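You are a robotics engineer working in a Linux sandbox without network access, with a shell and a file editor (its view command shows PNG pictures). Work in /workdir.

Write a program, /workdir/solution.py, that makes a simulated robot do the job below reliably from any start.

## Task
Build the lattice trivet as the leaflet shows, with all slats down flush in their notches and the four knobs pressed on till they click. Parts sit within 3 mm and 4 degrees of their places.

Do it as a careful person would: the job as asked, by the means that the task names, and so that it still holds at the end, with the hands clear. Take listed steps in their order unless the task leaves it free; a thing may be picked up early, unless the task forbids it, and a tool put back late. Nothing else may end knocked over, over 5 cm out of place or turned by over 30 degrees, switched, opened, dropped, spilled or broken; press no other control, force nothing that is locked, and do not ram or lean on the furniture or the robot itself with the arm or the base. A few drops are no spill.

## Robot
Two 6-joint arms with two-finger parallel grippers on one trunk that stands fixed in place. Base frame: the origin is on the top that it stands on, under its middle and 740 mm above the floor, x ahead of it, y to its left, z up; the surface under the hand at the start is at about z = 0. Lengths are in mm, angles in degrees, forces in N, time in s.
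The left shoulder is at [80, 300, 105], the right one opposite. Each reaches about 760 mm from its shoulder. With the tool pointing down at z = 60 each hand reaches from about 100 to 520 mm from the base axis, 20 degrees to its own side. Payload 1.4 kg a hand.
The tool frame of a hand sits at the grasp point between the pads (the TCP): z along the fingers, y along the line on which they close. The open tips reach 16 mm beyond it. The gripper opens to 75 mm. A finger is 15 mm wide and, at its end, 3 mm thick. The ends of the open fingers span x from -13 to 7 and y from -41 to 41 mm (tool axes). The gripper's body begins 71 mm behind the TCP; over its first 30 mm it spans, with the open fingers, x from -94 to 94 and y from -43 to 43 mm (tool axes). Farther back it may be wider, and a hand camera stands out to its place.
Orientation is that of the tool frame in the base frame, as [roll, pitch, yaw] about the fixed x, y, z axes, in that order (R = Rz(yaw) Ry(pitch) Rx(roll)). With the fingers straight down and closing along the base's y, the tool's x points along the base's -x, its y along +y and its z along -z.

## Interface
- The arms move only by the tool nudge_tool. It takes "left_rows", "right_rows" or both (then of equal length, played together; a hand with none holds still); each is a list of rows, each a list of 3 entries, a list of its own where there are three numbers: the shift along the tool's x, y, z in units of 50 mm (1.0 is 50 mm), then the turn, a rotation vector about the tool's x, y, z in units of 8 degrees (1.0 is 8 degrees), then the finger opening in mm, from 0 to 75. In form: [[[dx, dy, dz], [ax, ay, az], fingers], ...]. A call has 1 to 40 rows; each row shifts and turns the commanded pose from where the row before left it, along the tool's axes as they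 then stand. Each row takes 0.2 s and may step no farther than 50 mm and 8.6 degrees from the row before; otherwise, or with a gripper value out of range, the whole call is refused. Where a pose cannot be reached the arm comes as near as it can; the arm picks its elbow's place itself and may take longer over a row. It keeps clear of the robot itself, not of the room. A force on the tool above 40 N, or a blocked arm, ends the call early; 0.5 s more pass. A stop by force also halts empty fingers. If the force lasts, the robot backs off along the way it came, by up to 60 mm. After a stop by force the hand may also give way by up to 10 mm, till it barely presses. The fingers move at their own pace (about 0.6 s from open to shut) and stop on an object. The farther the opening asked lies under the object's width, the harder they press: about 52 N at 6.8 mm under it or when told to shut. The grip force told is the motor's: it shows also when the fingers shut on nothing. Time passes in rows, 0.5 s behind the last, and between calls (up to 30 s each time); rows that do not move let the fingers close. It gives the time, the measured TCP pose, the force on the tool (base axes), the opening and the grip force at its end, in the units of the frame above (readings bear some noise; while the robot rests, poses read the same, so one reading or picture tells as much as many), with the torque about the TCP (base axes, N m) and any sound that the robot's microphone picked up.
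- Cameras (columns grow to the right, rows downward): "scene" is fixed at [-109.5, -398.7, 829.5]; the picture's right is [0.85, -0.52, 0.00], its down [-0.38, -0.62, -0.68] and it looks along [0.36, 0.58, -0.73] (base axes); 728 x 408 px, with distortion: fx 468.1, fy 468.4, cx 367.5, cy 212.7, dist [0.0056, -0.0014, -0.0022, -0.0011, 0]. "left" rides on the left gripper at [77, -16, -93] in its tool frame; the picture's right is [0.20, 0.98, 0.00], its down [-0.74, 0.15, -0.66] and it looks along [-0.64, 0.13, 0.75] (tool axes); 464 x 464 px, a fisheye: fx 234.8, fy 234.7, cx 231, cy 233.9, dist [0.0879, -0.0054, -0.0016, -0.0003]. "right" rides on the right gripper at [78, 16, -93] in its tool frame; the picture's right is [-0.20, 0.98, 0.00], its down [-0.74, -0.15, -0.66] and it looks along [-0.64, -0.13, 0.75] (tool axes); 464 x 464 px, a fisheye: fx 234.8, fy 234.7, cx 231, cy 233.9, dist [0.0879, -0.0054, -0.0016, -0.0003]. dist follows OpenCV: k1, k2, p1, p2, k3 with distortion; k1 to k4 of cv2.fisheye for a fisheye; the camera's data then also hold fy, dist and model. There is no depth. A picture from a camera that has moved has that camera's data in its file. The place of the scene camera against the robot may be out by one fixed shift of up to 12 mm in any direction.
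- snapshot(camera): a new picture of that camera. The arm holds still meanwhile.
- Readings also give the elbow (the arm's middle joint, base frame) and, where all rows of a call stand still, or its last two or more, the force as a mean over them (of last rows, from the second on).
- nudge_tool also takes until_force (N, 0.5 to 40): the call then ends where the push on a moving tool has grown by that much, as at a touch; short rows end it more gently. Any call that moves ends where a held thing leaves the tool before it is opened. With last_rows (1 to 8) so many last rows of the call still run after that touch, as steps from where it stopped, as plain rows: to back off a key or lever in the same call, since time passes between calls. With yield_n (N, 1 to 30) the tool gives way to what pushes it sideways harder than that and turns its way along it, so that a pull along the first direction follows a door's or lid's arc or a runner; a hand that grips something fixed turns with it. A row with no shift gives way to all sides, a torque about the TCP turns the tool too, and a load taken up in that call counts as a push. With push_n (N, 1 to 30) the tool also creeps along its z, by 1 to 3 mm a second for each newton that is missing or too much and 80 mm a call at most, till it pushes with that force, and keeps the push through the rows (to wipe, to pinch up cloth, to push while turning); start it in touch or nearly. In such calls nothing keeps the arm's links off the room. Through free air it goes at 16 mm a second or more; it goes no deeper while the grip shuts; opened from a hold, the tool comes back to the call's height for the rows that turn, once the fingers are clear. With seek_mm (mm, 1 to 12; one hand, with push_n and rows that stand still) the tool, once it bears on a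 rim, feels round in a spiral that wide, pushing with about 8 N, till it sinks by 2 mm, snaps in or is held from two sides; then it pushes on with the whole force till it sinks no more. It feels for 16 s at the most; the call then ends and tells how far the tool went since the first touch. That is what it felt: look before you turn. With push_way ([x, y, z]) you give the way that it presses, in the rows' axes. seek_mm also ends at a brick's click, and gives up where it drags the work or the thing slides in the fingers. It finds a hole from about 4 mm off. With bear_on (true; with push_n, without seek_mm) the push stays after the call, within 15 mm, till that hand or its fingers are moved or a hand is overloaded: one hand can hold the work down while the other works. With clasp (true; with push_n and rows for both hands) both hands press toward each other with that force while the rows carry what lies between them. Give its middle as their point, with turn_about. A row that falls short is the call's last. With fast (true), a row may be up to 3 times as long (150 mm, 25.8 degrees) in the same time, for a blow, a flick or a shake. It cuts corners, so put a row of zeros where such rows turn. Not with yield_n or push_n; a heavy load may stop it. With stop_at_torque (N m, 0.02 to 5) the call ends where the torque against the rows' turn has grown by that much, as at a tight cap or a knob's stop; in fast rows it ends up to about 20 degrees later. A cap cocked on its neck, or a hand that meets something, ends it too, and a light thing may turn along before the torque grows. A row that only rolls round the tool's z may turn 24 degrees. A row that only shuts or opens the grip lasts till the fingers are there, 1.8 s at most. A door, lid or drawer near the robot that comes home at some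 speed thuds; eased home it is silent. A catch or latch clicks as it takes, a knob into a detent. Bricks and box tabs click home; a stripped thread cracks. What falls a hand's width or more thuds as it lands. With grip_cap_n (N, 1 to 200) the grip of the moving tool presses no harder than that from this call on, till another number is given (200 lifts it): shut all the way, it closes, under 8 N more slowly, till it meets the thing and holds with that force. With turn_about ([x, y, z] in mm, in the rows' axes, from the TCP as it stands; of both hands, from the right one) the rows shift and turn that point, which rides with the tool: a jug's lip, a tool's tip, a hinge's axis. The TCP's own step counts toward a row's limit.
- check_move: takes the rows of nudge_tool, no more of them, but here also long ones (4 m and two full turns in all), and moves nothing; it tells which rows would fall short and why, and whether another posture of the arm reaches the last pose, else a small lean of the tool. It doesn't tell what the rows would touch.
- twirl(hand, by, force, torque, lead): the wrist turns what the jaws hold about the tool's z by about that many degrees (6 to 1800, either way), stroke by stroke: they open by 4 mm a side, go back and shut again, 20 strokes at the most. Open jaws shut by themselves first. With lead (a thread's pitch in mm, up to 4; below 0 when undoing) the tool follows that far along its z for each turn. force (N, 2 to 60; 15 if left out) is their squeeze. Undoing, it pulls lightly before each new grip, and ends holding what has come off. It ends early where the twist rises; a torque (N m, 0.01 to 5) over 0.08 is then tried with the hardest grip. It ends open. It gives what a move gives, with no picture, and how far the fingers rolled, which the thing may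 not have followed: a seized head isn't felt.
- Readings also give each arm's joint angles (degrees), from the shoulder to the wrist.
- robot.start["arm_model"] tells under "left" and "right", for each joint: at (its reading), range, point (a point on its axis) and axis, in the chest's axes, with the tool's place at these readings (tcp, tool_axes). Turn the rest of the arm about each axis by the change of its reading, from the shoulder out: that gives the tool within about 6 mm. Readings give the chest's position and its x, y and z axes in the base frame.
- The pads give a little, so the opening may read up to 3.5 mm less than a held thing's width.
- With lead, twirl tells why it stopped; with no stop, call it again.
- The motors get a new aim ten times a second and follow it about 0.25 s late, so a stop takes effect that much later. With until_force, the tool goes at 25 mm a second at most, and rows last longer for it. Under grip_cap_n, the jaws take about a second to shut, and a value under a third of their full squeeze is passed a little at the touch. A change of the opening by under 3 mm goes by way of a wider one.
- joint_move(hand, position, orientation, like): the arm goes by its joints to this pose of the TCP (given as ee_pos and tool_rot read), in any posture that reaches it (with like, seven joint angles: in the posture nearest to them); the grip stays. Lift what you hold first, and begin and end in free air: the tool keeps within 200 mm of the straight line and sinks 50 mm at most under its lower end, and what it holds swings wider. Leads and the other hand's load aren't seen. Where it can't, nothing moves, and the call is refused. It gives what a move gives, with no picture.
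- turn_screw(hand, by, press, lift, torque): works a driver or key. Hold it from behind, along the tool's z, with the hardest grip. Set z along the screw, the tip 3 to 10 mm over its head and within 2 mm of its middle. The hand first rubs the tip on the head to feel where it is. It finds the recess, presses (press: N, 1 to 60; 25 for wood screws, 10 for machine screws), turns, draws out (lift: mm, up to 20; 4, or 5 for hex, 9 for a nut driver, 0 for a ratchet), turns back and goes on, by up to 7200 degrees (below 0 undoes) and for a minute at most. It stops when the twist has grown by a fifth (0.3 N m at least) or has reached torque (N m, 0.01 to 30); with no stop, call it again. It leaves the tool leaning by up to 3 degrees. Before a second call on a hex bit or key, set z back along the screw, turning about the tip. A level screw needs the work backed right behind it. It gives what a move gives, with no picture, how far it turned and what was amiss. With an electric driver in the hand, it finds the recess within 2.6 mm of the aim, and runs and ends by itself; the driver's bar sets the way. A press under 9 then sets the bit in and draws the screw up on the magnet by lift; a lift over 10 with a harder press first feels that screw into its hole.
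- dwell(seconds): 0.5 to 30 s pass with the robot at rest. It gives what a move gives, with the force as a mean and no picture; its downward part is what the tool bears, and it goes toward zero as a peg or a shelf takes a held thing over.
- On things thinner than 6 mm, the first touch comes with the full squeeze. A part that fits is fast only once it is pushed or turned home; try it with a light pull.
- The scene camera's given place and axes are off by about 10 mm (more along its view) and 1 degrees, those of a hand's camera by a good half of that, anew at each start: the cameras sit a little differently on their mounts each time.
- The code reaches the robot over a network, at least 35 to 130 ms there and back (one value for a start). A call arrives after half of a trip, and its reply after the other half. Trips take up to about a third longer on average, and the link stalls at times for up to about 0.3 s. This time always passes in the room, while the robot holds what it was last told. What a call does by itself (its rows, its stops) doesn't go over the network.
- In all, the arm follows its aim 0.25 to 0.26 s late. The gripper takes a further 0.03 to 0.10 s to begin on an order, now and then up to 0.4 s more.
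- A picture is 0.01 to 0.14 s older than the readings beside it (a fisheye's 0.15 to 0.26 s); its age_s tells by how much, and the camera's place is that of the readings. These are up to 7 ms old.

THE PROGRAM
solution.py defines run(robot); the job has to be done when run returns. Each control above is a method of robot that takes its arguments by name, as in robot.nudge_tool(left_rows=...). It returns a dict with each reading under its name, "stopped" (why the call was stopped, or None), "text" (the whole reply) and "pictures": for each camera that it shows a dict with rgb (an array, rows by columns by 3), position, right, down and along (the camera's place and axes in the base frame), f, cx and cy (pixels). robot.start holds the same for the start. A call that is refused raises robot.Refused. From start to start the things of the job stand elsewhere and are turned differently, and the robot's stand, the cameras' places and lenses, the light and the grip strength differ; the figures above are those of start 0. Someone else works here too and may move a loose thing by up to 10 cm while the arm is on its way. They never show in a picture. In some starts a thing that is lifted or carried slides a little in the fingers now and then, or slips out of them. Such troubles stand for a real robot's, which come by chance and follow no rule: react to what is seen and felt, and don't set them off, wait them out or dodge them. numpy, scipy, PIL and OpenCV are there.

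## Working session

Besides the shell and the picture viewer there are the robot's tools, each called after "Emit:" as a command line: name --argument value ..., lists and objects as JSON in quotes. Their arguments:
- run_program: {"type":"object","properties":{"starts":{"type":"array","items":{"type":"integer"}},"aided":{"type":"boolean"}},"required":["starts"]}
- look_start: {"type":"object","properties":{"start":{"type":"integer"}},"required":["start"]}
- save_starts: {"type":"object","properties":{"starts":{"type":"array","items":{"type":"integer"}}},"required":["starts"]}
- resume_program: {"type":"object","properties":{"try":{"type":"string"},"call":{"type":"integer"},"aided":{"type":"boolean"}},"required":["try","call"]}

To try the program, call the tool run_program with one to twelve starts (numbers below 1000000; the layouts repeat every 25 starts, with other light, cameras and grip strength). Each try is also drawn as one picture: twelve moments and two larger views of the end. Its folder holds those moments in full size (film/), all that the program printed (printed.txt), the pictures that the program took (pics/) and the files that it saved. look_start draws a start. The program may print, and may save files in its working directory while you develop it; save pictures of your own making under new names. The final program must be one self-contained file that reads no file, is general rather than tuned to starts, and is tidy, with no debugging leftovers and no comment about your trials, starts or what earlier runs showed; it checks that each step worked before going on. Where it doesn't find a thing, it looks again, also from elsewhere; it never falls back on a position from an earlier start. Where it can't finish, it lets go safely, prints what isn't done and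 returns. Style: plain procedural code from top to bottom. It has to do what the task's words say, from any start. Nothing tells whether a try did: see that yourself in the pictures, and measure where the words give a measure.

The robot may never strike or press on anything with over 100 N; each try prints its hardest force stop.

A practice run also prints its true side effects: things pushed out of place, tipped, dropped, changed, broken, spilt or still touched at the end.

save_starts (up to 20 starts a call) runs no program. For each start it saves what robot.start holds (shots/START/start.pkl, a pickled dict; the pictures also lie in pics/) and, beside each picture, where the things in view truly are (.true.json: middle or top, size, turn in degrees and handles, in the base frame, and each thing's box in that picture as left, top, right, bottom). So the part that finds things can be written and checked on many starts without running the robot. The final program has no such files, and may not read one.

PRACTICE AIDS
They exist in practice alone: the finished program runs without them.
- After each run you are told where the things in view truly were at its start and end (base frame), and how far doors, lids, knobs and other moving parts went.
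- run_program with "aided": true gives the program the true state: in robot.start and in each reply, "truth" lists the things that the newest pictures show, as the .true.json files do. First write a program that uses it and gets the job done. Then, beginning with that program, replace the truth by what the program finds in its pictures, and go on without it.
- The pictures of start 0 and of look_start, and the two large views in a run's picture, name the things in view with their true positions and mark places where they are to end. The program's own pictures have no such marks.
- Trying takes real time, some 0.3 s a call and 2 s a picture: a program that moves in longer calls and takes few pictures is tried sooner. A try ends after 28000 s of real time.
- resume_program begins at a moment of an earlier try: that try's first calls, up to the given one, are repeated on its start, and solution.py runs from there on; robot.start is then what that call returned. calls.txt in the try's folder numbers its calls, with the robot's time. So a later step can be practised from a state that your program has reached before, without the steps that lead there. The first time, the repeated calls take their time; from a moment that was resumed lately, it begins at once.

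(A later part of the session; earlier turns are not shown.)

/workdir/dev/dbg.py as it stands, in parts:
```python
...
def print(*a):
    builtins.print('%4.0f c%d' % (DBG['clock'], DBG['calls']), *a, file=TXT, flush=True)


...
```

View /workdir/dev/a.png

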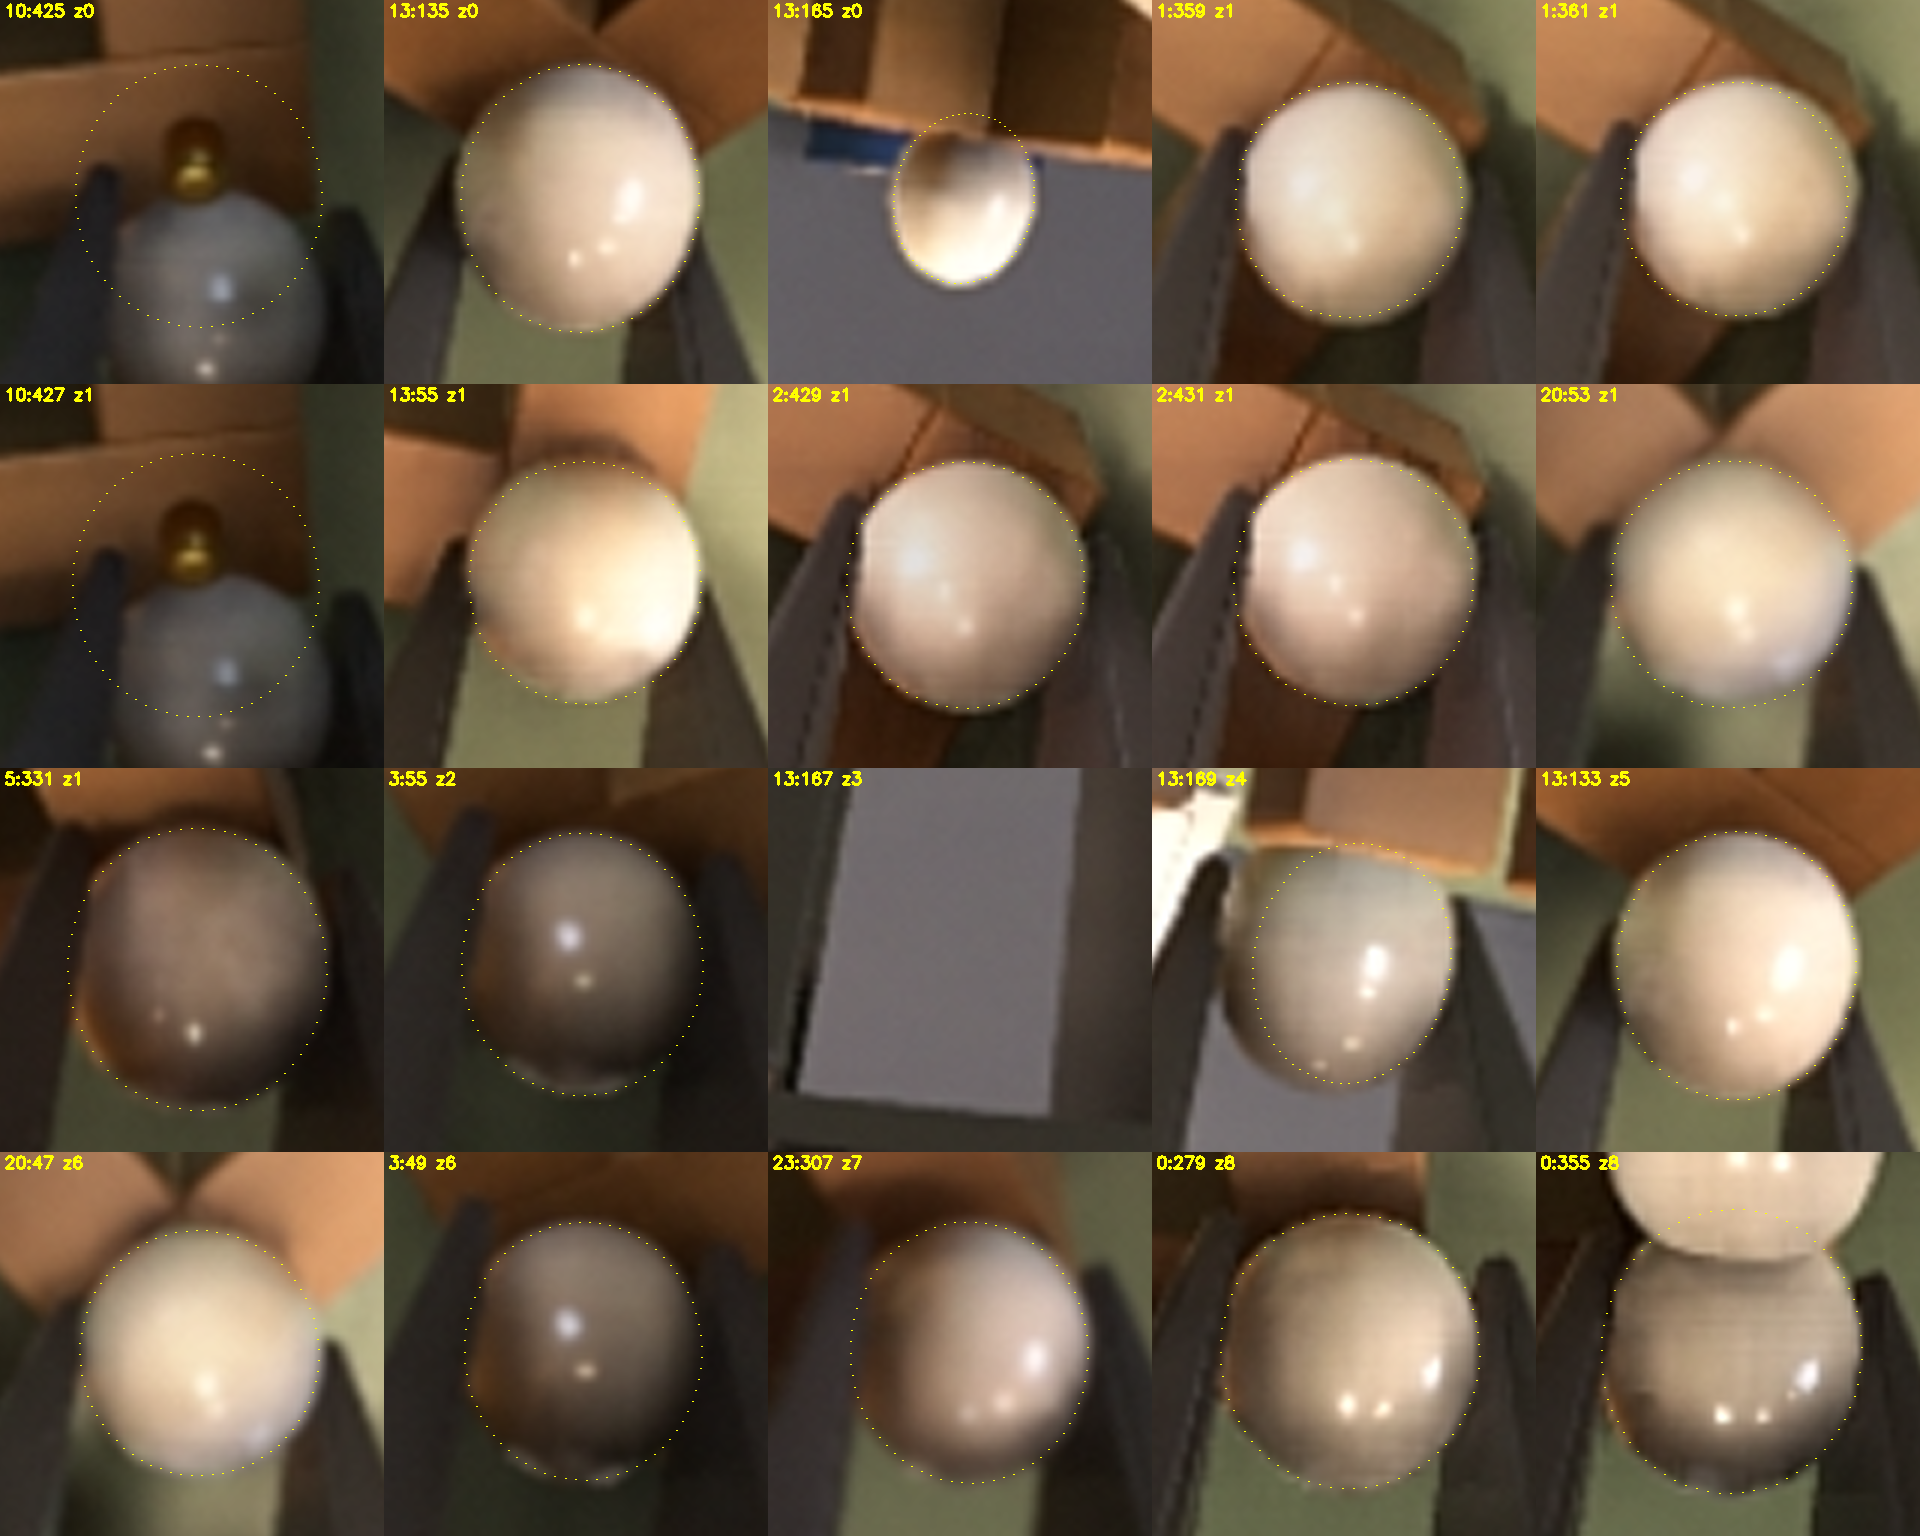

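```bash
cd /workdir; export OMP_NUM_THREADS=1 OPENBLAS_NUM_THREADS=1; python3 - <<'E'
import pickle,glob
for d in sorted(glob.glob('runs/015_start*')):
    L=pickle.load(open(d+'/log.pkl','rb')); seen={}
    for t,e in L:
        if t=='truth':
            for x in e['things']:
                if not any(w in x['name'] for w in('slat','knob','frame','leaflet')):
                    s=seen.setdefault(x['name'],[]); k=([int(v) for v in x['centre']],x['tilt'])
                    if not s or s[-1][1]!=k: s.append((e['id'],k,[int(v) for v in x['size']]))
    print(d[9:],seen)
E
grep -h "left the tool" runs/015*/log.txt | cut -c1-200; grep -n "KNOWN\|PLAN\|PUT\|BUILT\|part:\|STOP\|TEXT" runs/015_start5/log.txt | sed -n 1,70p | cut -c1-170
```

```text
start0 {'masking tape': [(16, ([620, 740, 13], 0), [112, 112, 25])], 'tall glass': [(196, ([618, -279, 75], 0), [64, 62, 150])]}
start1 {'art brush': [(7, ([258, -416, 125], 95), [225, 9, 10]), (7, ([261, -429, 126], 90), [225, 9, 10]), (10, ([258, -416, 125], 95), [225, 9, 10]), (10, ([261, -429, 126], 90), [225, 9, 10]), (13, ([258, -416, 125], 95), [225, 9, 10]), (13, ([261, -429, 126], 90), [225, 9, 10]), (16, ([258, -416, 125], 95), [225, 9, 10]), (16, ([261, -429, 126], 90), [225, 9, 10]), (19, ([258, -416, 125], 95), [225, 9, 10]), (19, ([261, -429, 126], 90), [225, 9, 10]), (22, ([258, -416, 125], 95), [225, 9, 10]), (22, ([261, -429, 126], 90), [225, 9, 10]), (25, ([258, -416, 125], 95), [225, 9, 10]), (25, ([261, -429, 126], 90), [225, 9, 10]), (28, ([258, -416, 125], 95), [225, 9, 10]), (28, ([261, -429, 126], 90), [225, 9, 10]), (31, ([258, -416, 125], 95), [225, 9, 10]), (31, ([261, -429, 126], 90), [225, 9, 10]), (34, ([258, -416, 125], 95), [225, 9, 10]), (34, ([261, -429, 126], 90), [225, 9, 10]), (36, ([258, -416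, 125], 95), [225, 9, 10]), (36, ([261, -429, 126], 90), [225, 9, 10]), (43, ([258, -416, 125], 95), [225, 9, 10]), (54, ([261, -429, 126], 90), [225, 9, 10]), (56, ([258, -416, 125], 95), [225, 9, 10]), (56, ([261, -429, 126], 90), [225, 9, 10]), (63, ([258, -416, 125], 95), [225, 9, 10]), (63, ([261, -429, 126], 90), [225, 9, 10]), (65, ([258, -416, 125], 95), [225, 9, 10]), (65, ([261, -429, 126], 90), [225, 9, 10]), (67, ([258, -416, 125], 95), [225, 9, 10]), (67, ([261, -429, 126], 90), [225, 9, 10]), (69, ([258, -416, 125], 95), [225, 9, 10]), (69, ([261, -429, 126], 90), [225, 9, 10]), (72, ([258, -416, 125], 95), [225, 9, 10]), (72, ([261, -429, 126], 90), [225, 9, 10]), (74, ([258, -416, 125], 95), [225, 9, 10]), (74, ([261, -429, 126], 90), [225, 9, 10]), (76, ([258, -416, 125], 95), [225, 9, 10]), (76, ([261, -429, 126], 90), [225, 9, 10]), (78, ([258, -416, 125], 95), [225, 9, 10]), (78, ([261, -429, 126], 90), [225, 9, 10]), (80, ([258, -416, 125], 95), [225, 9, 10]), (80, ([261, -429, 126], 90), [225, 9, 10]), (82, ([258, -416, 125], 95), [225, 9, 10]), (82, ([261, -429, 126], 90), [225, 9, 10]), (85, ([258, -416, 125], 95), [225, 9, 10]), (85, ([261, -429, 126], 90), [225, 9, 10]), (88, ([258, -416, 125], 95), [225, 9, 10]), (88, ([261, -429, 126], 90), [225, 9, 10]), (91, ([258, -416, 125], 95), [225, 9, 10]), (91, ([261, -429, 126], 90), [225, 9, 10]), (93, ([258, -416, 125], 95), [225, 9, 10]), (93, ([261, -429, 126], 90), [225, 9, 10]), (100, ([258, -416, 125], 95), [225, 9, 10]), (100, ([261, -429, 126], 90), [225, 9, 10]), (102, ([258, -416, 125], 95), [225, 9, 10]), (102, ([261, -429, 126], 90), [225, 9, 10]), (104, ([258, -416, 125], 95), [225, 9, 10]), (104, ([261, -429, 126], 90), [225, 9, 10]), (106, ([258, -416, 125], 95), [225, 9, 10]), (106,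 ([261, -429, 126], 90), [225, 9, 10]), (108, ([258, -416, 125], 95), [225, 9, 10]), (108, ([261, -429, 126], 90), [225, 9, 10]), (111, ([258, -416, 125], 95), [225, 9, 10]), (111, ([261, -429, 126], 90), [225, 9, 10]), (114, ([258, -416, 125], 95), [225, 9, 10]), (114, ([261, -429, 126], 90), [225, 9, 10]), (117, ([258, -416, 125], 95), [225, 9, 10]), (125, ([261, -429, 126], 90), [225, 9, 10]), (128, ([258, -416, 125], 95), [225, 9, 10]), (128, ([261, -429, 126], 90), [225, 9, 10]), (131, ([258, -416, 125], 95), [225, 9, 10]), (131, ([261, -429, 126], 90), [225, 9, 10]), (134, ([258, -416, 125], 95), [225, 9, 10]), (134, ([261, -429, 126], 90), [225, 9, 10]), (141, ([258, -416, 125], 95), [225, 9, 10]), (141, ([261, -429, 126], 90), [225, 9, 10]), (143, ([258, -416, 125], 95), [225, 9, 10]), (143, ([261, -429, 126], 90), [225, 9, 10]), (150, ([258, -416, 125], 95), [225, 9, 10]), (150, ([261, -429, 126], 90), [225, 9, 10]), (152, ([258, -416, 125], 95), [225, 9, 10]), (152, ([261, -429, 126], 90), [225, 9, 10]), (155, ([258, -416, 125], 95), [225, 9, 10]), (155, ([261, -429, 126], 90), [225, 9, 10]), (157, ([258, -416, 125], 95), [225, 9, 10]), (157, ([261, -429, 126], 90), [225, 9, 10]), (159, ([258, -416, 125], 95), [225, 9, 10]), (159, ([261, -429, 126], 90), [225, 9, 10]), (162, ([258, -416, 125], 95), [225, 9, 10]), (162, ([261, -429, 126], 90), [225, 9, 10]), (165, ([258, -416, 125], 95), [225, 9, 10]), (165, ([261, -429, 126], 90), [225, 9, 10]), (167, ([258, -416, 125], 95), [225, 9, 10]), (167, ([261, -429, 126], 90), [225, 9, 10]), (174, ([258, -416, 125], 95), [225, 9, 10]), (174, ([261, -429, 126], 90), [225, 9, 10]), (176, ([258, -416, 125], 95), [225, 9, 10]), (176, ([261, -429, 126], 90), [225, 9, 10]), (178, ([258, -416, 125], 95), [225, 9, 10]), (178,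 ([261, -429, 126], 90), [225, 9, 10]), (181, ([258, -416, 125], 95), [225, 9, 10]), (181, ([261, -429, 126], 90), [225, 9, 10]), (184, ([258, -416, 125], 95), [225, 9, 10]), (184, ([261, -429, 126], 90), [225, 9, 10]), (187, ([258, -416, 125], 95), [225, 9, 10]), (187, ([261, -429, 126], 90), [225, 9, 10]), (189, ([258, -416, 125], 95), [225, 9, 10]), (189, ([261, -429, 126], 90), [225, 9, 10]), (196, ([258, -416, 125], 95), [225, 9, 10]), (196, ([261, -429, 126], 90), [225, 9, 10]), (198, ([258, -416, 125], 95), [225, 9, 10]), (198, ([261, -429, 126], 90), [225, 9, 10]), (200, ([258, -416, 125], 95), [225, 9, 10]), (200, ([261, -429, 126], 90), [225, 9, 10]), (203, ([258, -416, 125], 95), [225, 9, 10]), (203, ([261, -429, 126], 90), [225, 9, 10]), (206, ([258, -416, 125], 95), [225, 9, 10]), (206, ([261, -429, 126], 90), [225, 9, 10]), (209, ([258, -416, 125], 95), [225, 9, 10]), (209, ([261, -429, 126], 90), [225, 9, 10]), (211, ([258, -416, 125], 95), [225, 9, 10]), (211, ([261, -429, 126], 90), [225, 9, 10]), (218, ([258, -416, 125], 95), [225, 9, 10]), (218, ([261, -429, 126], 90), [225, 9, 10]), (220, ([258, -416, 125], 95), [225, 9, 10]), (220, ([261, -429, 126], 90), [225, 9, 10]), (223, ([258, -416, 125], 95), [225, 9, 10]), (223, ([261, -429, 126], 90), [225, 9, 10]), (226, ([258, -416, 125], 95), [225, 9, 10]), (226, ([261, -429, 126], 90), [225, 9, 10]), (229, ([258, -416, 125], 95), [225, 9, 10]), (229, ([261, -429, 126], 90), [225, 9, 10]), (231, ([258, -416, 125], 95), [225, 9, 10]), (231, ([261, -429, 126], 90), [225, 9, 10]), (238, ([258, -416, 125], 95), [225, 9, 10]), (238, ([261, -429, 126], 90), [225, 9, 10]), (240, ([258, -416, 125], 95), [225, 9, 10]), (240, ([261, -429, 126], 90), [225, 9, 10]), (242, ([258, -416, 125], 95), [225, 9, 10]), (242,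 ([261, -429, 126], 90), [225, 9, 10]), (245, ([258, -416, 125], 95), [225, 9, 10]), (245, ([261, -429, 126], 90), [225, 9, 10]), (248, ([258, -416, 125], 95), [225, 9, 10]), (248, ([261, -429, 126], 90), [225, 9, 10]), (251, ([258, -416, 125], 95), [225, 9, 10]), (251, ([261, -429, 126], 90), [225, 9, 10]), (253, ([258, -416, 125], 95), [225, 9, 10]), (253, ([261, -429, 126], 90), [225, 9, 10]), (260, ([258, -416, 125], 95), [225, 9, 10]), (260, ([261, -429, 126], 90), [225, 9, 10]), (262, ([258, -416, 125], 95), [225, 9, 10]), (262, ([261, -429, 126], 90), [225, 9, 10]), (264, ([258, -416, 125], 95), [225, 9, 10]), (264, ([261, -429, 126], 90), [225, 9, 10]), (266, ([258, -416, 125], 95), [225, 9, 10]), (266, ([261, -429, 126], 90), [225, 9, 10]), (268, ([258, -416, 125], 95), [225, 9, 10]), (268, ([261, -429, 126], 90), [225, 9, 10]), (270, ([258, -416, 125], 95), [225, 9, 10]), (270, ([261, -429, 126], 90), [225, 9, 10]), (273, ([258, -416, 125], 95), [225, 9, 10]), (273, ([261, -429, 126], 90), [225, 9, 10]), (276, ([258, -416, 125], 95), [225, 9, 10]), (276, ([261, -429, 126], 90), [225, 9, 10]), (279, ([258, -416, 125], 95), [225, 9, 10]), (307, ([261, -429, 126], 90), [225, 9, 10]), (310, ([258, -416, 125], 95), [225, 9, 10]), (310, ([261, -429, 126], 90), [225, 9, 10]), (317, ([258, -416, 125], 95), [225, 9, 10]), (317, ([261, -429, 126], 90), [225, 9, 10]), (319, ([258, -416, 125], 95), [225, 9, 10]), (319, ([261, -429, 126], 90), [225, 9, 10]), (326, ([258, -416, 125], 95), [225, 9, 10]), (326, ([261, -429, 126], 90), [225, 9, 10]), (328, ([258, -416, 125], 95), [225, 9, 10]), (328, ([261, -429, 126], 90), [225, 9, 10]), (330, ([258, -416, 125], 95), [225, 9, 10]), (330, ([261, -429, 126], 90), [225, 9, 10]), (336, ([258, -416, 125], 95), [225, 9, 10]), (336,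 ([261, -429, 126], 90), [225, 9, 10]), (339, ([258, -416, 125], 95), [225, 9, 10]), (339, ([261, -429, 126], 90), [225, 9, 10]), (342, ([258, -416, 125], 95), [225, 9, 10]), (372, ([261, -429, 126], 90), [225, 9, 10]), (375, ([258, -416, 125], 95), [225, 9, 10]), (375, ([261, -429, 126], 90), [225, 9, 10]), (378, ([258, -416, 125], 95), [225, 9, 10]), (378, ([261, -429, 126], 90), [225, 9, 10]), (381, ([258, -416, 125], 95), [225, 9, 10]), (389, ([261, -429, 126], 90), [225, 9, 10]), (392, ([258, -416, 125], 95), [225, 9, 10]), (392, ([261, -429, 126], 90), [225, 9, 10]), (395, ([258, -416, 125], 95), [225, 9, 10]), (395, ([261, -429, 126], 90), [225, 9, 10]), (398, ([258, -416, 125], 95), [225, 9, 10]), (398, ([261, -429, 126], 90), [225, 9, 10]), (401, ([258, -416, 125], 95), [225, 9, 10]), (407, ([261, -429, 126], 90), [225, 9, 10]), (410, ([258, -416, 125], 95), [225, 9, 10]), (410, ([261, -429, 126], 90), [225, 9, 10]), (413, ([258, -416, 125], 95), [225, 9, 10]), (413, ([261, -429, 126], 90), [225, 9, 10]), (415, ([258, -416, 125], 95), [225, 9, 10]), (415, ([261, -429, 126], 90), [225, 9, 10]), (420, ([258, -416, 125], 95), [225, 9, 10]), (420, ([261, -429, 126], 90), [225, 9, 10]), (423, ([258, -416, 125], 95), [225, 9, 10]), (423, ([261, -429, 126], 90), [225, 9, 10]), (428, ([258, -416, 125], 95), [225, 9, 10]), (428, ([261, -429, 126], 90), [225, 9, 10]), (430, ([258, -416, 125], 95), [225, 9, 10]), (430, ([261, -429, 126], 90), [225, 9, 10]), (435, ([258, -416, 125], 95), [225, 9, 10]), (435, ([261, -429, 126], 90), [225, 9, 10]), (438, ([258, -416, 125], 95), [225, 9, 10]), (438, ([261, -429, 126], 90), [225, 9, 10]), (443, ([258, -416, 125], 95), [225, 9, 10]), (443, ([261, -429, 126], 90), [225, 9, 10]), (446, ([258, -416, 125], 95), [225, 9, 10]), (446,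 ([261, -429, 126], 90), [225, 9, 10]), (451, ([258, -416, 125], 95), [225, 9, 10]), (451, ([261, -429, 126], 90), [225, 9, 10])], 'tall glass': [(381, ([240, -422, 75], 0), [64, 62, 150])]}
start10 {'masking tape': [(13, ([620, 640, 13], 0), [112, 112, 25])], 'art brush': [(52, ([627, -361, 125], 95), [225, 9, 10]), (180, ([637, -369, 126], 90), [225, 9, 10]), (192, ([627, -361, 125], 95), [225, 9, 10])], 'tall glass': [(151, ([618, -379, 75], 0), [64, 62, 150])]}
start13 {'art brush': [(7, ([258, -416, 125], 95), [225, 9, 10]), (7, ([261, -429, 126], 90), [225, 9, 10]), (10, ([258, -416, 125], 95), [225, 9, 10]), (10, ([261, -429, 126], 90), [225, 9, 10]), (13, ([258, -416, 125], 95), [225, 9, 10]), (13, ([261, -429, 126], 90), [225, 9, 10]), (16, ([258, -416, 125], 95), [225, 9, 10]), (16, ([261, -429, 126], 90), [225, 9, 10]), (19, ([258, -416, 125], 95), [225, 9, 10]), (19, ([261, -429, 126], 90), [225, 9, 10]), (22, ([258, -416, 125], 95), [225, 9, 10]), (22, ([261, -429, 126], 90), [225, 9, 10]), (25, ([258, -416, 125], 95), [225, 9, 10]), (25, ([261, -429, 126], 90), [225, 9, 10]), (28, ([258, -416, 125], 95), [225, 9, 10]), (28, ([261, -429, 126], 90), [225, 9, 10]), (31, ([258, -416, 125], 95), [225, 9, 10]), (31, ([261, -429, 126], 90), [225, 9, 10]), (34, ([258, -416, 125], 95), [225, 9, 10]), (34, ([261, -429, 126], 90), [225, 9, 10]), (36, ([258, -416, 125], 95), [225, 9, 10]), (36, ([261, -429, 126], 90), [225, 9, 10]), (43, ([258, -416, 125], 95), [225, 9, 10]), (43, ([261, -429, 126], 90), [225, 9, 10]), (45, ([258, -416, 125], 95), [225, 9, 10]), (45, ([261, -429, 126], 90), [225, 9, 10]), (47, ([258, -416, 125], 95), [225, 9, 10]), (47, ([261, -429, 126], 90), [225, 9, 10]), (49, ([258, -416, 125], 95), [225, 9, 10]), (49, ([261, -429, 126], 90), [225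, 9, 10]), (55, ([258, -416, 125], 95), [225, 9, 10]), (55, ([261, -429, 126], 90), [225, 9, 10]), (58, ([258, -416, 125], 95), [225, 9, 10]), (58, ([261, -429, 126], 90), [225, 9, 10]), (61, ([258, -416, 125], 95), [225, 9, 10]), (61, ([261, -429, 126], 90), [225, 9, 10]), (63, ([258, -416, 125], 95), [225, 9, 10]), (63, ([261, -429, 126], 90), [225, 9, 10]), (69, ([258, -416, 125], 95), [225, 9, 10]), (85, ([261, -429, 126], 90), [225, 9, 10]), (87, ([258, -416, 125], 95), [225, 9, 10]), (87, ([261, -429, 126], 90), [225, 9, 10]), (89, ([258, -416, 125], 95), [225, 9, 10]), (89, ([261, -429, 126], 90), [225, 9, 10]), (91, ([258, -416, 125], 95), [225, 9, 10]), (91, ([261, -429, 126], 90), [225, 9, 10]), (97, ([258, -416, 125], 95), [225, 9, 10]), (97, ([261, -429, 126], 90), [225, 9, 10]), (100, ([258, -416, 125], 95), [225, 9, 10]), (100, ([261, -429, 126], 90), [225, 9, 10]), (103, ([258, -416, 125], 95), [225, 9, 10]), (103, ([261, -429, 126], 90), [225, 9, 10]), (105, ([258, -416, 125], 95), [225, 9, 10]), (105, ([261, -429, 126], 90), [225, 9, 10]), (111, ([258, -416, 125], 95), [225, 9, 10]), (127, ([261, -429, 126], 90), [225, 9, 10]), (129, ([258, -416, 125], 95), [225, 9, 10]), (129, ([261, -429, 126], 90), [225, 9, 10]), (131, ([258, -416, 125], 95), [225, 9, 10]), (131, ([261, -429, 126], 90), [225, 9, 10]), (133, ([258, -416, 125], 95), [225, 9, 10]), (133, ([261, -429, 126], 90), [225, 9, 10]), (135, ([258, -416, 125], 95), [225, 9, 10]), (135, ([261, -429, 126], 90), [225, 9, 10]), (140, ([258, -416, 125], 95), [225, 9, 10]), (140, ([261, -429, 126], 90), [225, 9, 10]), (143, ([258, -416, 125], 95), [225, 9, 10]), (163, ([261, -429, 126], 90), [225, 9, 10]), (165, ([258, -416, 125], 95), [225, 9, 10]), (165, ([261, -429, 126], 90), [225, 9, 10]), (167, ([258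, -416, 125], 95), [225, 9, 10]), (167, ([261, -429, 126], 90), [225, 9, 10]), (169, ([258, -416, 125], 95), [225, 9, 10]), (169, ([261, -429, 126], 90), [225, 9, 10]), (172, ([258, -416, 125], 95), [225, 9, 10]), (172, ([261, -429, 126], 90), [225, 9, 10]), (175, ([258, -416, 125], 95), [225, 9, 10]), (175, ([261, -429, 126], 90), [225, 9, 10]), (178, ([258, -416, 125], 95), [225, 9, 10]), (178, ([261, -429, 126], 90), [225, 9, 10]), (181, ([258, -416, 125], 95), [225, 9, 10]), (181, ([261, -429, 126], 90), [225, 9, 10]), (183, ([258, -416, 125], 95), [225, 9, 10]), (183, ([261, -429, 126], 90), [225, 9, 10]), (190, ([258, -416, 125], 95), [225, 9, 10]), (190, ([261, -429, 126], 90), [225, 9, 10]), (192, ([258, -416, 125], 95), [225, 9, 10]), (192, ([261, -429, 126], 90), [225, 9, 10]), (194, ([258, -416, 125], 95), [225, 9, 10]), (194, ([261, -429, 126], 90), [225, 9, 10]), (196, ([258, -416, 125], 95), [225, 9, 10]), (196, ([261, -429, 126], 90), [225, 9, 10]), (198, ([258, -416, 125], 95), [225, 9, 10]), (198, ([261, -429, 126], 90), [225, 9, 10]), (200, ([258, -416, 125], 95), [225, 9, 10]), (200, ([261, -429, 126], 90), [225, 9, 10]), (203, ([258, -416, 125], 95), [225, 9, 10]), (203, ([261, -429, 126], 90), [225, 9, 10]), (205, ([258, -416, 125], 95), [225, 9, 10]), (205, ([261, -429, 126], 90), [225, 9, 10]), (207, ([258, -416, 125], 95), [225, 9, 10]), (207, ([261, -429, 126], 90), [225, 9, 10]), (209, ([258, -416, 125], 95), [225, 9, 10]), (209, ([261, -429, 126], 90), [225, 9, 10]), (211, ([258, -416, 125], 95), [225, 9, 10]), (211, ([261, -429, 126], 90), [225, 9, 10]), (213, ([258, -416, 125], 95), [225, 9, 10]), (213, ([261, -429, 126], 90), [225, 9, 10]), (215, ([258, -416, 125], 95), [225, 9, 10]), (215, ([261, -429, 126], 90), [225, 9, 10]), (217, ([258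, -416, 125], 95), [225, 9, 10]), (217, ([261, -429, 126], 90), [225, 9, 10]), (220, ([258, -416, 125], 95), [225, 9, 10]), (220, ([261, -429, 126], 90), [225, 9, 10]), (222, ([258, -416, 125], 95), [225, 9, 10]), (222, ([261, -429, 126], 90), [225, 9, 10]), (226, ([258, -416, 125], 95), [225, 9, 10]), (226, ([261, -429, 126], 90), [225, 9, 10]), (235, ([258, -416, 125], 95), [225, 9, 10]), (235, ([261, -429, 126], 90), [225, 9, 10]), (237, ([258, -416, 125], 95), [225, 9, 10]), (237, ([261, -429, 126], 90), [225, 9, 10]), (240, ([258, -416, 125], 95), [225, 9, 10]), (240, ([261, -429, 126], 90), [225, 9, 10]), (242, ([258, -416, 125], 95), [225, 9, 10]), (242, ([261, -429, 126], 90), [225, 9, 10]), (244, ([258, -416, 125], 95), [225, 9, 10]), (244, ([261, -429, 126], 90), [225, 9, 10]), (247, ([258, -416, 125], 95), [225, 9, 10]), (247, ([261, -429, 126], 90), [225, 9, 10]), (249, ([258, -416, 125], 95), [225, 9, 10]), (249, ([261, -429, 126], 90), [225, 9, 10]), (253, ([258, -416, 125], 95), [225, 9, 10]), (253, ([261, -429, 126], 90), [225, 9, 10]), (262, ([258, -416, 125], 95), [225, 9, 10]), (262, ([261, -429, 126], 90), [225, 9, 10]), (264, ([258, -416, 125], 95), [225, 9, 10]), (264, ([261, -429, 126], 90), [225, 9, 10]), (266, ([258, -416, 125], 95), [225, 9, 10]), (266, ([261, -429, 126], 90), [225, 9, 10]), (268, ([258, -416, 125], 95), [225, 9, 10]), (268, ([261, -429, 126], 90), [225, 9, 10]), (270, ([258, -416, 125], 95), [225, 9, 10]), (270, ([261, -429, 126], 90), [225, 9, 10]), (272, ([258, -416, 125], 95), [225, 9, 10]), (272, ([261, -429, 126], 90), [225, 9, 10]), (274, ([258, -416, 125], 95), [225, 9, 10]), (274, ([261, -429, 126], 90), [225, 9, 10]), (276, ([258, -416, 125], 95), [225, 9, 10]), (276, ([261, -429, 126], 90), [225, 9, 10]), (278, ([258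, -416, 125], 95), [225, 9, 10]), (278, ([261, -429, 126], 90), [225, 9, 10]), (281, ([258, -416, 125], 95), [225, 9, 10]), (281, ([261, -429, 126], 90), [225, 9, 10]), (283, ([258, -416, 125], 95), [225, 9, 10]), (283, ([261, -429, 126], 90), [225, 9, 10]), (286, ([258, -416, 125], 95), [225, 9, 10]), (286, ([261, -429, 126], 90), [225, 9, 10]), (289, ([258, -416, 125], 95), [225, 9, 10]), (289, ([261, -429, 126], 90), [225, 9, 10]), (291, ([258, -416, 125], 95), [225, 9, 10]), (291, ([261, -429, 126], 90), [225, 9, 10]), (298, ([258, -416, 125], 95), [225, 9, 10]), (298, ([261, -429, 126], 90), [225, 9, 10]), (300, ([258, -416, 125], 95), [225, 9, 10]), (300, ([261, -429, 126], 90), [225, 9, 10]), (303, ([258, -416, 125], 95), [225, 9, 10]), (303, ([261, -429, 126], 90), [225, 9, 10]), (305, ([258, -416, 125], 95), [225, 9, 10]), (305, ([261, -429, 126], 90), [225, 9, 10]), (307, ([258, -416, 125], 95), [225, 9, 10]), (307, ([261, -429, 126], 90), [225, 9, 10]), (310, ([258, -416, 125], 95), [225, 9, 10]), (310, ([261, -429, 126], 90), [225, 9, 10]), (313, ([258, -416, 125], 95), [225, 9, 10]), (313, ([261, -429, 126], 90), [225, 9, 10]), (315, ([258, -416, 125], 95), [225, 9, 10]), (315, ([261, -429, 126], 90), [225, 9, 10]), (322, ([258, -416, 125], 95), [225, 9, 10]), (322, ([261, -429, 126], 90), [225, 9, 10]), (324, ([258, -416, 125], 95), [225, 9, 10]), (324, ([261, -429, 126], 90), [225, 9, 10]), (326, ([258, -416, 125], 95), [225, 9, 10]), (326, ([261, -429, 126], 90), [225, 9, 10]), (328, ([258, -416, 125], 95), [225, 9, 10]), (328, ([261, -429, 126], 90), [225, 9, 10]), (331, ([258, -416, 125], 95), [225, 9, 10]), (331, ([261, -429, 126], 90), [225, 9, 10]), (333, ([258, -416, 125], 95), [225, 9, 10]), (333, ([261, -429, 126], 90), [225, 9, 10]), (335, ([258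, -416, 125], 95), [225, 9, 10]), (335, ([261, -429, 126], 90), [225, 9, 10]), (337, ([258, -416, 125], 95), [225, 9, 10]), (337, ([261, -429, 126], 90), [225, 9, 10]), (339, ([258, -416, 125], 95), [225, 9, 10]), (339, ([261, -429, 126], 90), [225, 9, 10]), (341, ([258, -416, 125], 95), [225, 9, 10]), (341, ([261, -429, 126], 90), [225, 9, 10]), (343, ([258, -416, 125], 95), [225, 9, 10]), (343, ([261, -429, 126], 90), [225, 9, 10]), (346, ([258, -416, 125], 95), [225, 9, 10]), (346, ([261, -429, 126], 90), [225, 9, 10]), (355, ([258, -416, 125], 95), [225, 9, 10]), (355, ([261, -429, 126], 90), [225, 9, 10]), (357, ([258, -416, 125], 95), [225, 9, 10]), (357, ([261, -429, 126], 90), [225, 9, 10]), (360, ([258, -416, 125], 95), [225, 9, 10]), (360, ([261, -429, 126], 90), [225, 9, 10]), (362, ([258, -416, 125], 95), [225, 9, 10]), (362, ([261, -429, 126], 90), [225, 9, 10]), (365, ([258, -416, 125], 95), [225, 9, 10]), (365, ([261, -429, 126], 90), [225, 9, 10]), (368, ([258, -416, 125], 95), [225, 9, 10]), (368, ([261, -429, 126], 90), [225, 9, 10]), (370, ([258, -416, 125], 95), [225, 9, 10]), (370, ([261, -429, 126], 90), [225, 9, 10]), (377, ([258, -416, 125], 95), [225, 9, 10]), (377, ([261, -429, 126], 90), [225, 9, 10]), (379, ([258, -416, 125], 95), [225, 9, 10]), (379, ([261, -429, 126], 90), [225, 9, 10]), (381, ([258, -416, 125], 95), [225, 9, 10]), (381, ([261, -429, 126], 90), [225, 9, 10]), (383, ([258, -416, 125], 95), [225, 9, 10]), (383, ([261, -429, 126], 90), [225, 9, 10]), (385, ([258, -416, 125], 95), [225, 9, 10]), (385, ([261, -429, 126], 90), [225, 9, 10]), (388, ([258, -416, 125], 95), [225, 9, 10]), (388, ([261, -429, 126], 90), [225, 9, 10]), (391, ([258, -416, 125], 95), [225, 9, 10]), (391, ([261, -429, 126], 90), [225, 9, 10]), (394, ([258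, -416, 125], 95), [225, 9, 10]), (394, ([261, -429, 126], 90), [225, 9, 10]), (396, ([258, -416, 125], 95), [225, 9, 10]), (396, ([261, -429, 126], 90), [225, 9, 10]), (403, ([258, -416, 125], 95), [225, 9, 10]), (403, ([261, -429, 126], 90), [225, 9, 10]), (405, ([258, -416, 125], 95), [225, 9, 10]), (405, ([261, -429, 126], 90), [225, 9, 10]), (408, ([258, -416, 125], 95), [225, 9, 10]), (408, ([261, -429, 126], 90), [225, 9, 10]), (410, ([258, -416, 125], 95), [225, 9, 10]), (410, ([261, -429, 126], 90), [225, 9, 10]), (414, ([258, -416, 125], 95), [225, 9, 10]), (414, ([261, -429, 126], 90), [225, 9, 10]), (423, ([258, -416, 125], 95), [225, 9, 10]), (423, ([261, -429, 126], 90), [225, 9, 10]), (425, ([258, -416, 125], 95), [225, 9, 10]), (425, ([261, -429, 126], 90), [225, 9, 10]), (428, ([258, -416, 125], 95), [225, 9, 10]), (428, ([261, -429, 126], 90), [225, 9, 10]), (430, ([258, -416, 125], 95), [225, 9, 10]), (430, ([261, -429, 126], 90), [225, 9, 10]), (434, ([258, -416, 125], 95), [225, 9, 10]), (434, ([261, -429, 126], 90), [225, 9, 10]), (443, ([258, -416, 125], 95), [225, 9, 10]), (443, ([261, -429, 126], 90), [225, 9, 10]), (445, ([258, -416, 125], 95), [225, 9, 10]), (445, ([261, -429, 126], 90), [225, 9, 10]), (448, ([258, -416, 125], 95), [225, 9, 10]), (448, ([261, -429, 126], 90), [225, 9, 10]), (450, ([258, -416, 125], 95), [225, 9, 10]), (450, ([261, -429, 126], 90), [225, 9, 10]), (454, ([258, -416, 125], 95), [225, 9, 10]), (454, ([261, -429, 126], 90), [225, 9, 10]), (463, ([258, -416, 125], 95), [225, 9, 10]), (463, ([261, -429, 126], 90), [225, 9, 10]), (465, ([258, -416, 125], 95), [225, 9, 10]), (465, ([261, -429, 126], 90), [225, 9, 10]), (467, ([258, -416, 125], 95), [225, 9, 10]), (467, ([261, -429, 126], 90), [225, 9, 10]), (470, ([258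, -416, 125], 95), [225, 9, 10]), (470, ([261, -429, 126], 90), [225, 9, 10])], 'masking tape': [(143, ([962, 297, 13], 0), [112, 112, 25])]}
< truncated lines 5-8 >
... (324, ([261, -429, 126], 90), [225, 9, 10]), (326, ([258, -416, 125], 95), [225, 9, 10]), (326, ([261, -429, 126], 90), [225, 9, 10]), (331, ([258, -416, 125], 95), [225, 9, 10]), (331, ([261, -429, 126], 90), [225, 9, 10]), (334, ([258, -416, 125], 95), [225, 9, 10]), (334, ([261, -429, 126], 90), [225, 9, 10]), (336, ([258, -416, 125], 95), [225, 9, 10]), (336, ([261, -429, 126], 90), [225, 9, 10]), (341, ([258, -416, 125], 95), [225, 9, 10]), (341, ([261, -429, 126], 90), [225, 9, 10]), (344, ([258, -416, 125], 95), [225, 9, 10]), (344, ([261, -429, 126], 90), [225, 9, 10]), (346, ([258, -416, 125], 95), [225, 9, 10]), (346, ([261, -429, 126], 90), [225, 9, 10]), (351, ([258, -416, 125], 95), [225, 9, 10]), (351, ([261, -429, 126], 90), [225, 9, 10]), (354, ([258, -416, 125], 95), [225, 9, 10]), (354, ([261, -429, 126], 90), [225, 9, 10]), (356, ([258, -416, 125], 95), [225, 9, 10]), (356, ([261, -429, 126], 90), [225, 9, 10]), (363, ([258, -416, 125], 95), [225, 9, 10]), (410, ([261, -429, 126], 90), [225, 9, 10]), (412, ([258, -416, 125], 95), [225, 9, 10]), (412, ([261, -429, 126], 90), [225, 9, 10]), (414, ([258, -416, 125], 95), [225, 9, 10]), (414, ([261, -429, 126], 90), [225, 9, 10]), (416, ([258, -416, 125], 95), [225, 9, 10]), (416, ([261, -429, 126], 90), [225, 9, 10]), (418, ([258, -416, 125], 95), [225, 9, 10]), (418, ([261, -429, 126], 90), [225, 9, 10]), (420, ([258, -416, 125], 95), [225, 9, 10]), (420, ([261, -429, 126], 90), [225, 9, 10]), (422, ([258, -416, 125], 95), [225, 9, 10]), (422, ([261, -429, 126], 90), [225, 9, 10]), (427, ([258, -416, 125], 95), [225, 9, 10]), (427, ([261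, -429, 126], 90), [225, 9, 10]), (430, ([258, -416, 125], 95), [225, 9, 10]), (430, ([261, -429, 126], 90), [225, 9, 10]), (432, ([258, -416, 125], 95), [225, 9, 10]), (432, ([261, -429, 126], 90), [225, 9, 10]), (439, ([258, -416, 125], 95), [225, 9, 10]), (439, ([261, -429, 126], 90), [225, 9, 10]), (441, ([258, -416, 125], 95), [225, 9, 10]), (441, ([261, -429, 126], 90), [225, 9, 10]), (443, ([258, -416, 125], 95), [225, 9, 10]), (443, ([261, -429, 126], 90), [225, 9, 10]), (445, ([258, -416, 125], 95), [225, 9, 10]), (445, ([261, -429, 126], 90), [225, 9, 10]), (447, ([258, -416, 125], 95), [225, 9, 10]), (447, ([261, -429, 126], 90), [225, 9, 10])]}
start3 {'masking tape': [(16, ([620, 740, 13], 0), [112, 112, 25])]}
start5 {'masking tape': [(13, ([620, 640, 13], 0), [112, 112, 25])], 'tall glass': [(177, ([618, -379, 75], 0), [64, 62, 150]), (398, ([648, -394, 80], 23), [64, 62, 150])], 'art brush': [(228, ([627, -361, 125], 95), [225, 9, 10]), (398, ([665, -394, 124], 96), [225, 9, 10])]}
start7 {'masking tape': [(34, ([620, 740, 13], 0), [112, 112, 25])], 'art brush': [(455, ([627, -261, 125], 95), [225, 9, 10])], 'tall glass': [(457, ([618, -279, 75], 0), [64, 62, 150])]}
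start8 {'art brush': [(13, ([627, -311, 125], 95), [225, 9, 10]), (326, ([631, -346, 126], 84), [225, 9, 10]), (329, ([627, -311, 125], 95), [225, 9, 10]), (329, ([637, -319, 126], 90), [225, 9, 10]), (332, ([627, -311, 125], 95), [225, 9, 10]), (332, ([637, -319, 126], 90), [225, 9, 10]), (338, ([627, -311, 125], 95), [225, 9, 10])], 'masking tape': [(16, ([620, 690, 13], 0), [112, 112, 25])], 'tall glass': [(198, ([618, -329, 75], 0), [64, 62, 150])]}
 334 c163    KEYS {'stopped in row 8 (left hand)': 'the held thing left the tool; the commanded pose is now the measured one'}
 334 c163    STOP stopped in row 8 (left hand): the held thing left the tool; the commanded pose is now the measured one
 334 c163    TEXT ['stopped in row 8 (left hand): the held thing left the tool; the commanded pose is now the measured one']
 335 c164 follow TROUBLE the move was stopped: stopped in row 8 (left hand): the held thing left the tool; the commanded pose is now the measured one
 335 c164 travel TROUBLE the move was stopped: stopped in row 8 (left hand): the held thing left the tool; the commanded pose is now the measured one
 335 c164 long part: the move was stopped: stopped in row 8 (left hand): the held thing left the tool; the commanded pose is now the measured one
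23:  53 c31 KNOWN left [-0.06 -0.85  0.52  2.48 -0.61 -1.97 -0.78  0.13  0.21] cam [-5.19 -2.23 11.49 -0.24 -0.56 -0.32] frame (272,132,-82) leaflet (432,122,-1) cpu 16.9
24:  53 c31 PLAN long left (258,445,82) x-19/l0 cost 5 True cpu 0.1
27:  75 c34 PLAN long left (258,445,82) x-19/l0 cost 2 True cpu 0.1
82: 122 c57 BUILT long
83: 122 c57 PLAN long left (315,428,90) x-19/l0 cost 7 True cpu 0.0
86: 130 c60 PLAN long left (315,425,90) x-19/l0 cost 2 True cpu 0.0
128: 171 c79 BUILT long
129: 171 c79 PLAN long left (180,435,92) x-19/l0 cost 25 True cpu 0.1
132: 180 c82 PLAN long left (182,432,95) x-19/l0 cost 4 True cpu 0.0
186: 227 c105 BUILT long
187: 227 c105 PLAN long left (130,415,82) x19/l15 cost 30 True cpu 0.1
190: 235 c108 PLAN long left (130,412,82) x19/l15 cost 19 True cpu 0.0
232: 275 c127 BUILT long
233: 275 c127 PLAN pale left (258,-90,0) x-35/l0 cost 19 True cpu 0.0
236: 282 c130 PLAN pale left (258,-90,0) x-35/l0 cost 6 True cpu 0.0
278: 317 c149 BUILT pale
279: 317 c149 PLAN pale left (215,-132,0) x-35/l0 cost 11 True cpu 0.0
282: 323 c152 PLAN pale left (215,-130,0) x-35/l0 cost 8 True cpu 0.0
331: 366 c174 BUILT pale
332: 366 c174 PLAN pale left (260,-170,180) x-35/l15 cost 34 True cpu 0.1
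335: 375 c177 PLAN pale left (260,-172,180) x-35/l15 cost 32 True cpu 0.1
384: 423 c199 BUILT pale
385: 423 c199 PLAN red left (240,-40,-8) x-35/l0 cost 3 True cpu 0.0
388: 428 c202 PLAN red left (242,-42,-5) x-35/l0 cost 1 True cpu 0.0
436: 469 c223 BUILT red
437: 469 c223 PLAN red right (335,-260,0) x0/l-4 cost 36 False cpu 0.1
449: 493 c240 KNOWN right [ 1.73  0.49 -0.61 -2.    1.41  0.73  0.35 -0.06 -0.47] cam [ 3.48  3.26 -0.92  0.2  -0.2   0.28] frame (269,130,-82) leaflet (432,122,-1) cpu 6
450: 493 c240 PLAN red right (362,-245,2) x0/l4 cost 36 False cpu 0.1
453: 505 c243 PLAN red right (360,-245,2) x0/l4 cost 35 False cpu 0.1
470: 530 c255 PUT
471: 530 c255 PLAN red left (260,-92,-32) x-35/l-5 cost 4 True cpu 0.0
475: 540 c260 PLAN red left (180,-60,-35) x-35/l0 cost 11 True cpu 0.0
478: 544 c263 PLAN red left (210,-80,-35) x-35/l0 cost 6 True cpu 0.0
481: 548 c266 PLAN red left (240,-100,-35) x-35/l-5 cost 3 True cpu 0.0
484: 551 c269 PLAN red left (240,-100,-35) x-35/l-5 cost 3 True cpu 0.0
526: 586 c288 BUILT red
527: 586 c288 PLAN knob left (352,305,0) x0/l0 cost 1 True cpu 0.1
530: 591 c291 PLAN knob left (350,305,0) x0/l0 cost 0 True cpu 0.1
578: 636 c313 PLAN knob left (350,368,12) x0/l0 cost 1 True cpu 0.1
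581: 644 c316 PLAN knob left (350,368,12) x0/l0 cost 0 True cpu 0.1
635: 692 c340 PLAN knob left (412,408,18) x0/l0 cost 1 True cpu 0.1
638: 701 c343 PLAN knob left (415,410,18) x0/l0 cost 0 True cpu 0.1
687: 759 c365 PLAN knob left (452,442,-66) x0/l0 cost 3 True cpu 0.1
690: 767 c368 PLAN knob left (455,448,-66) x0/l0 cost 2 True cpu 0.1
738: 811 c390 PLAN knob left (662,382,-12) x1/l-46 cost 60 False cpu 1.5
741: 822 c393 PLAN knob right (645,-348,-6) x1/l-37 cost 55 False cpu 2.1
745: 837 c398 PLAN knob right (642,-348,-6) x1/l-37 cost 53 False cpu 2.5
749: 843 c401 knob part: no knob part is in sight and within reach
```

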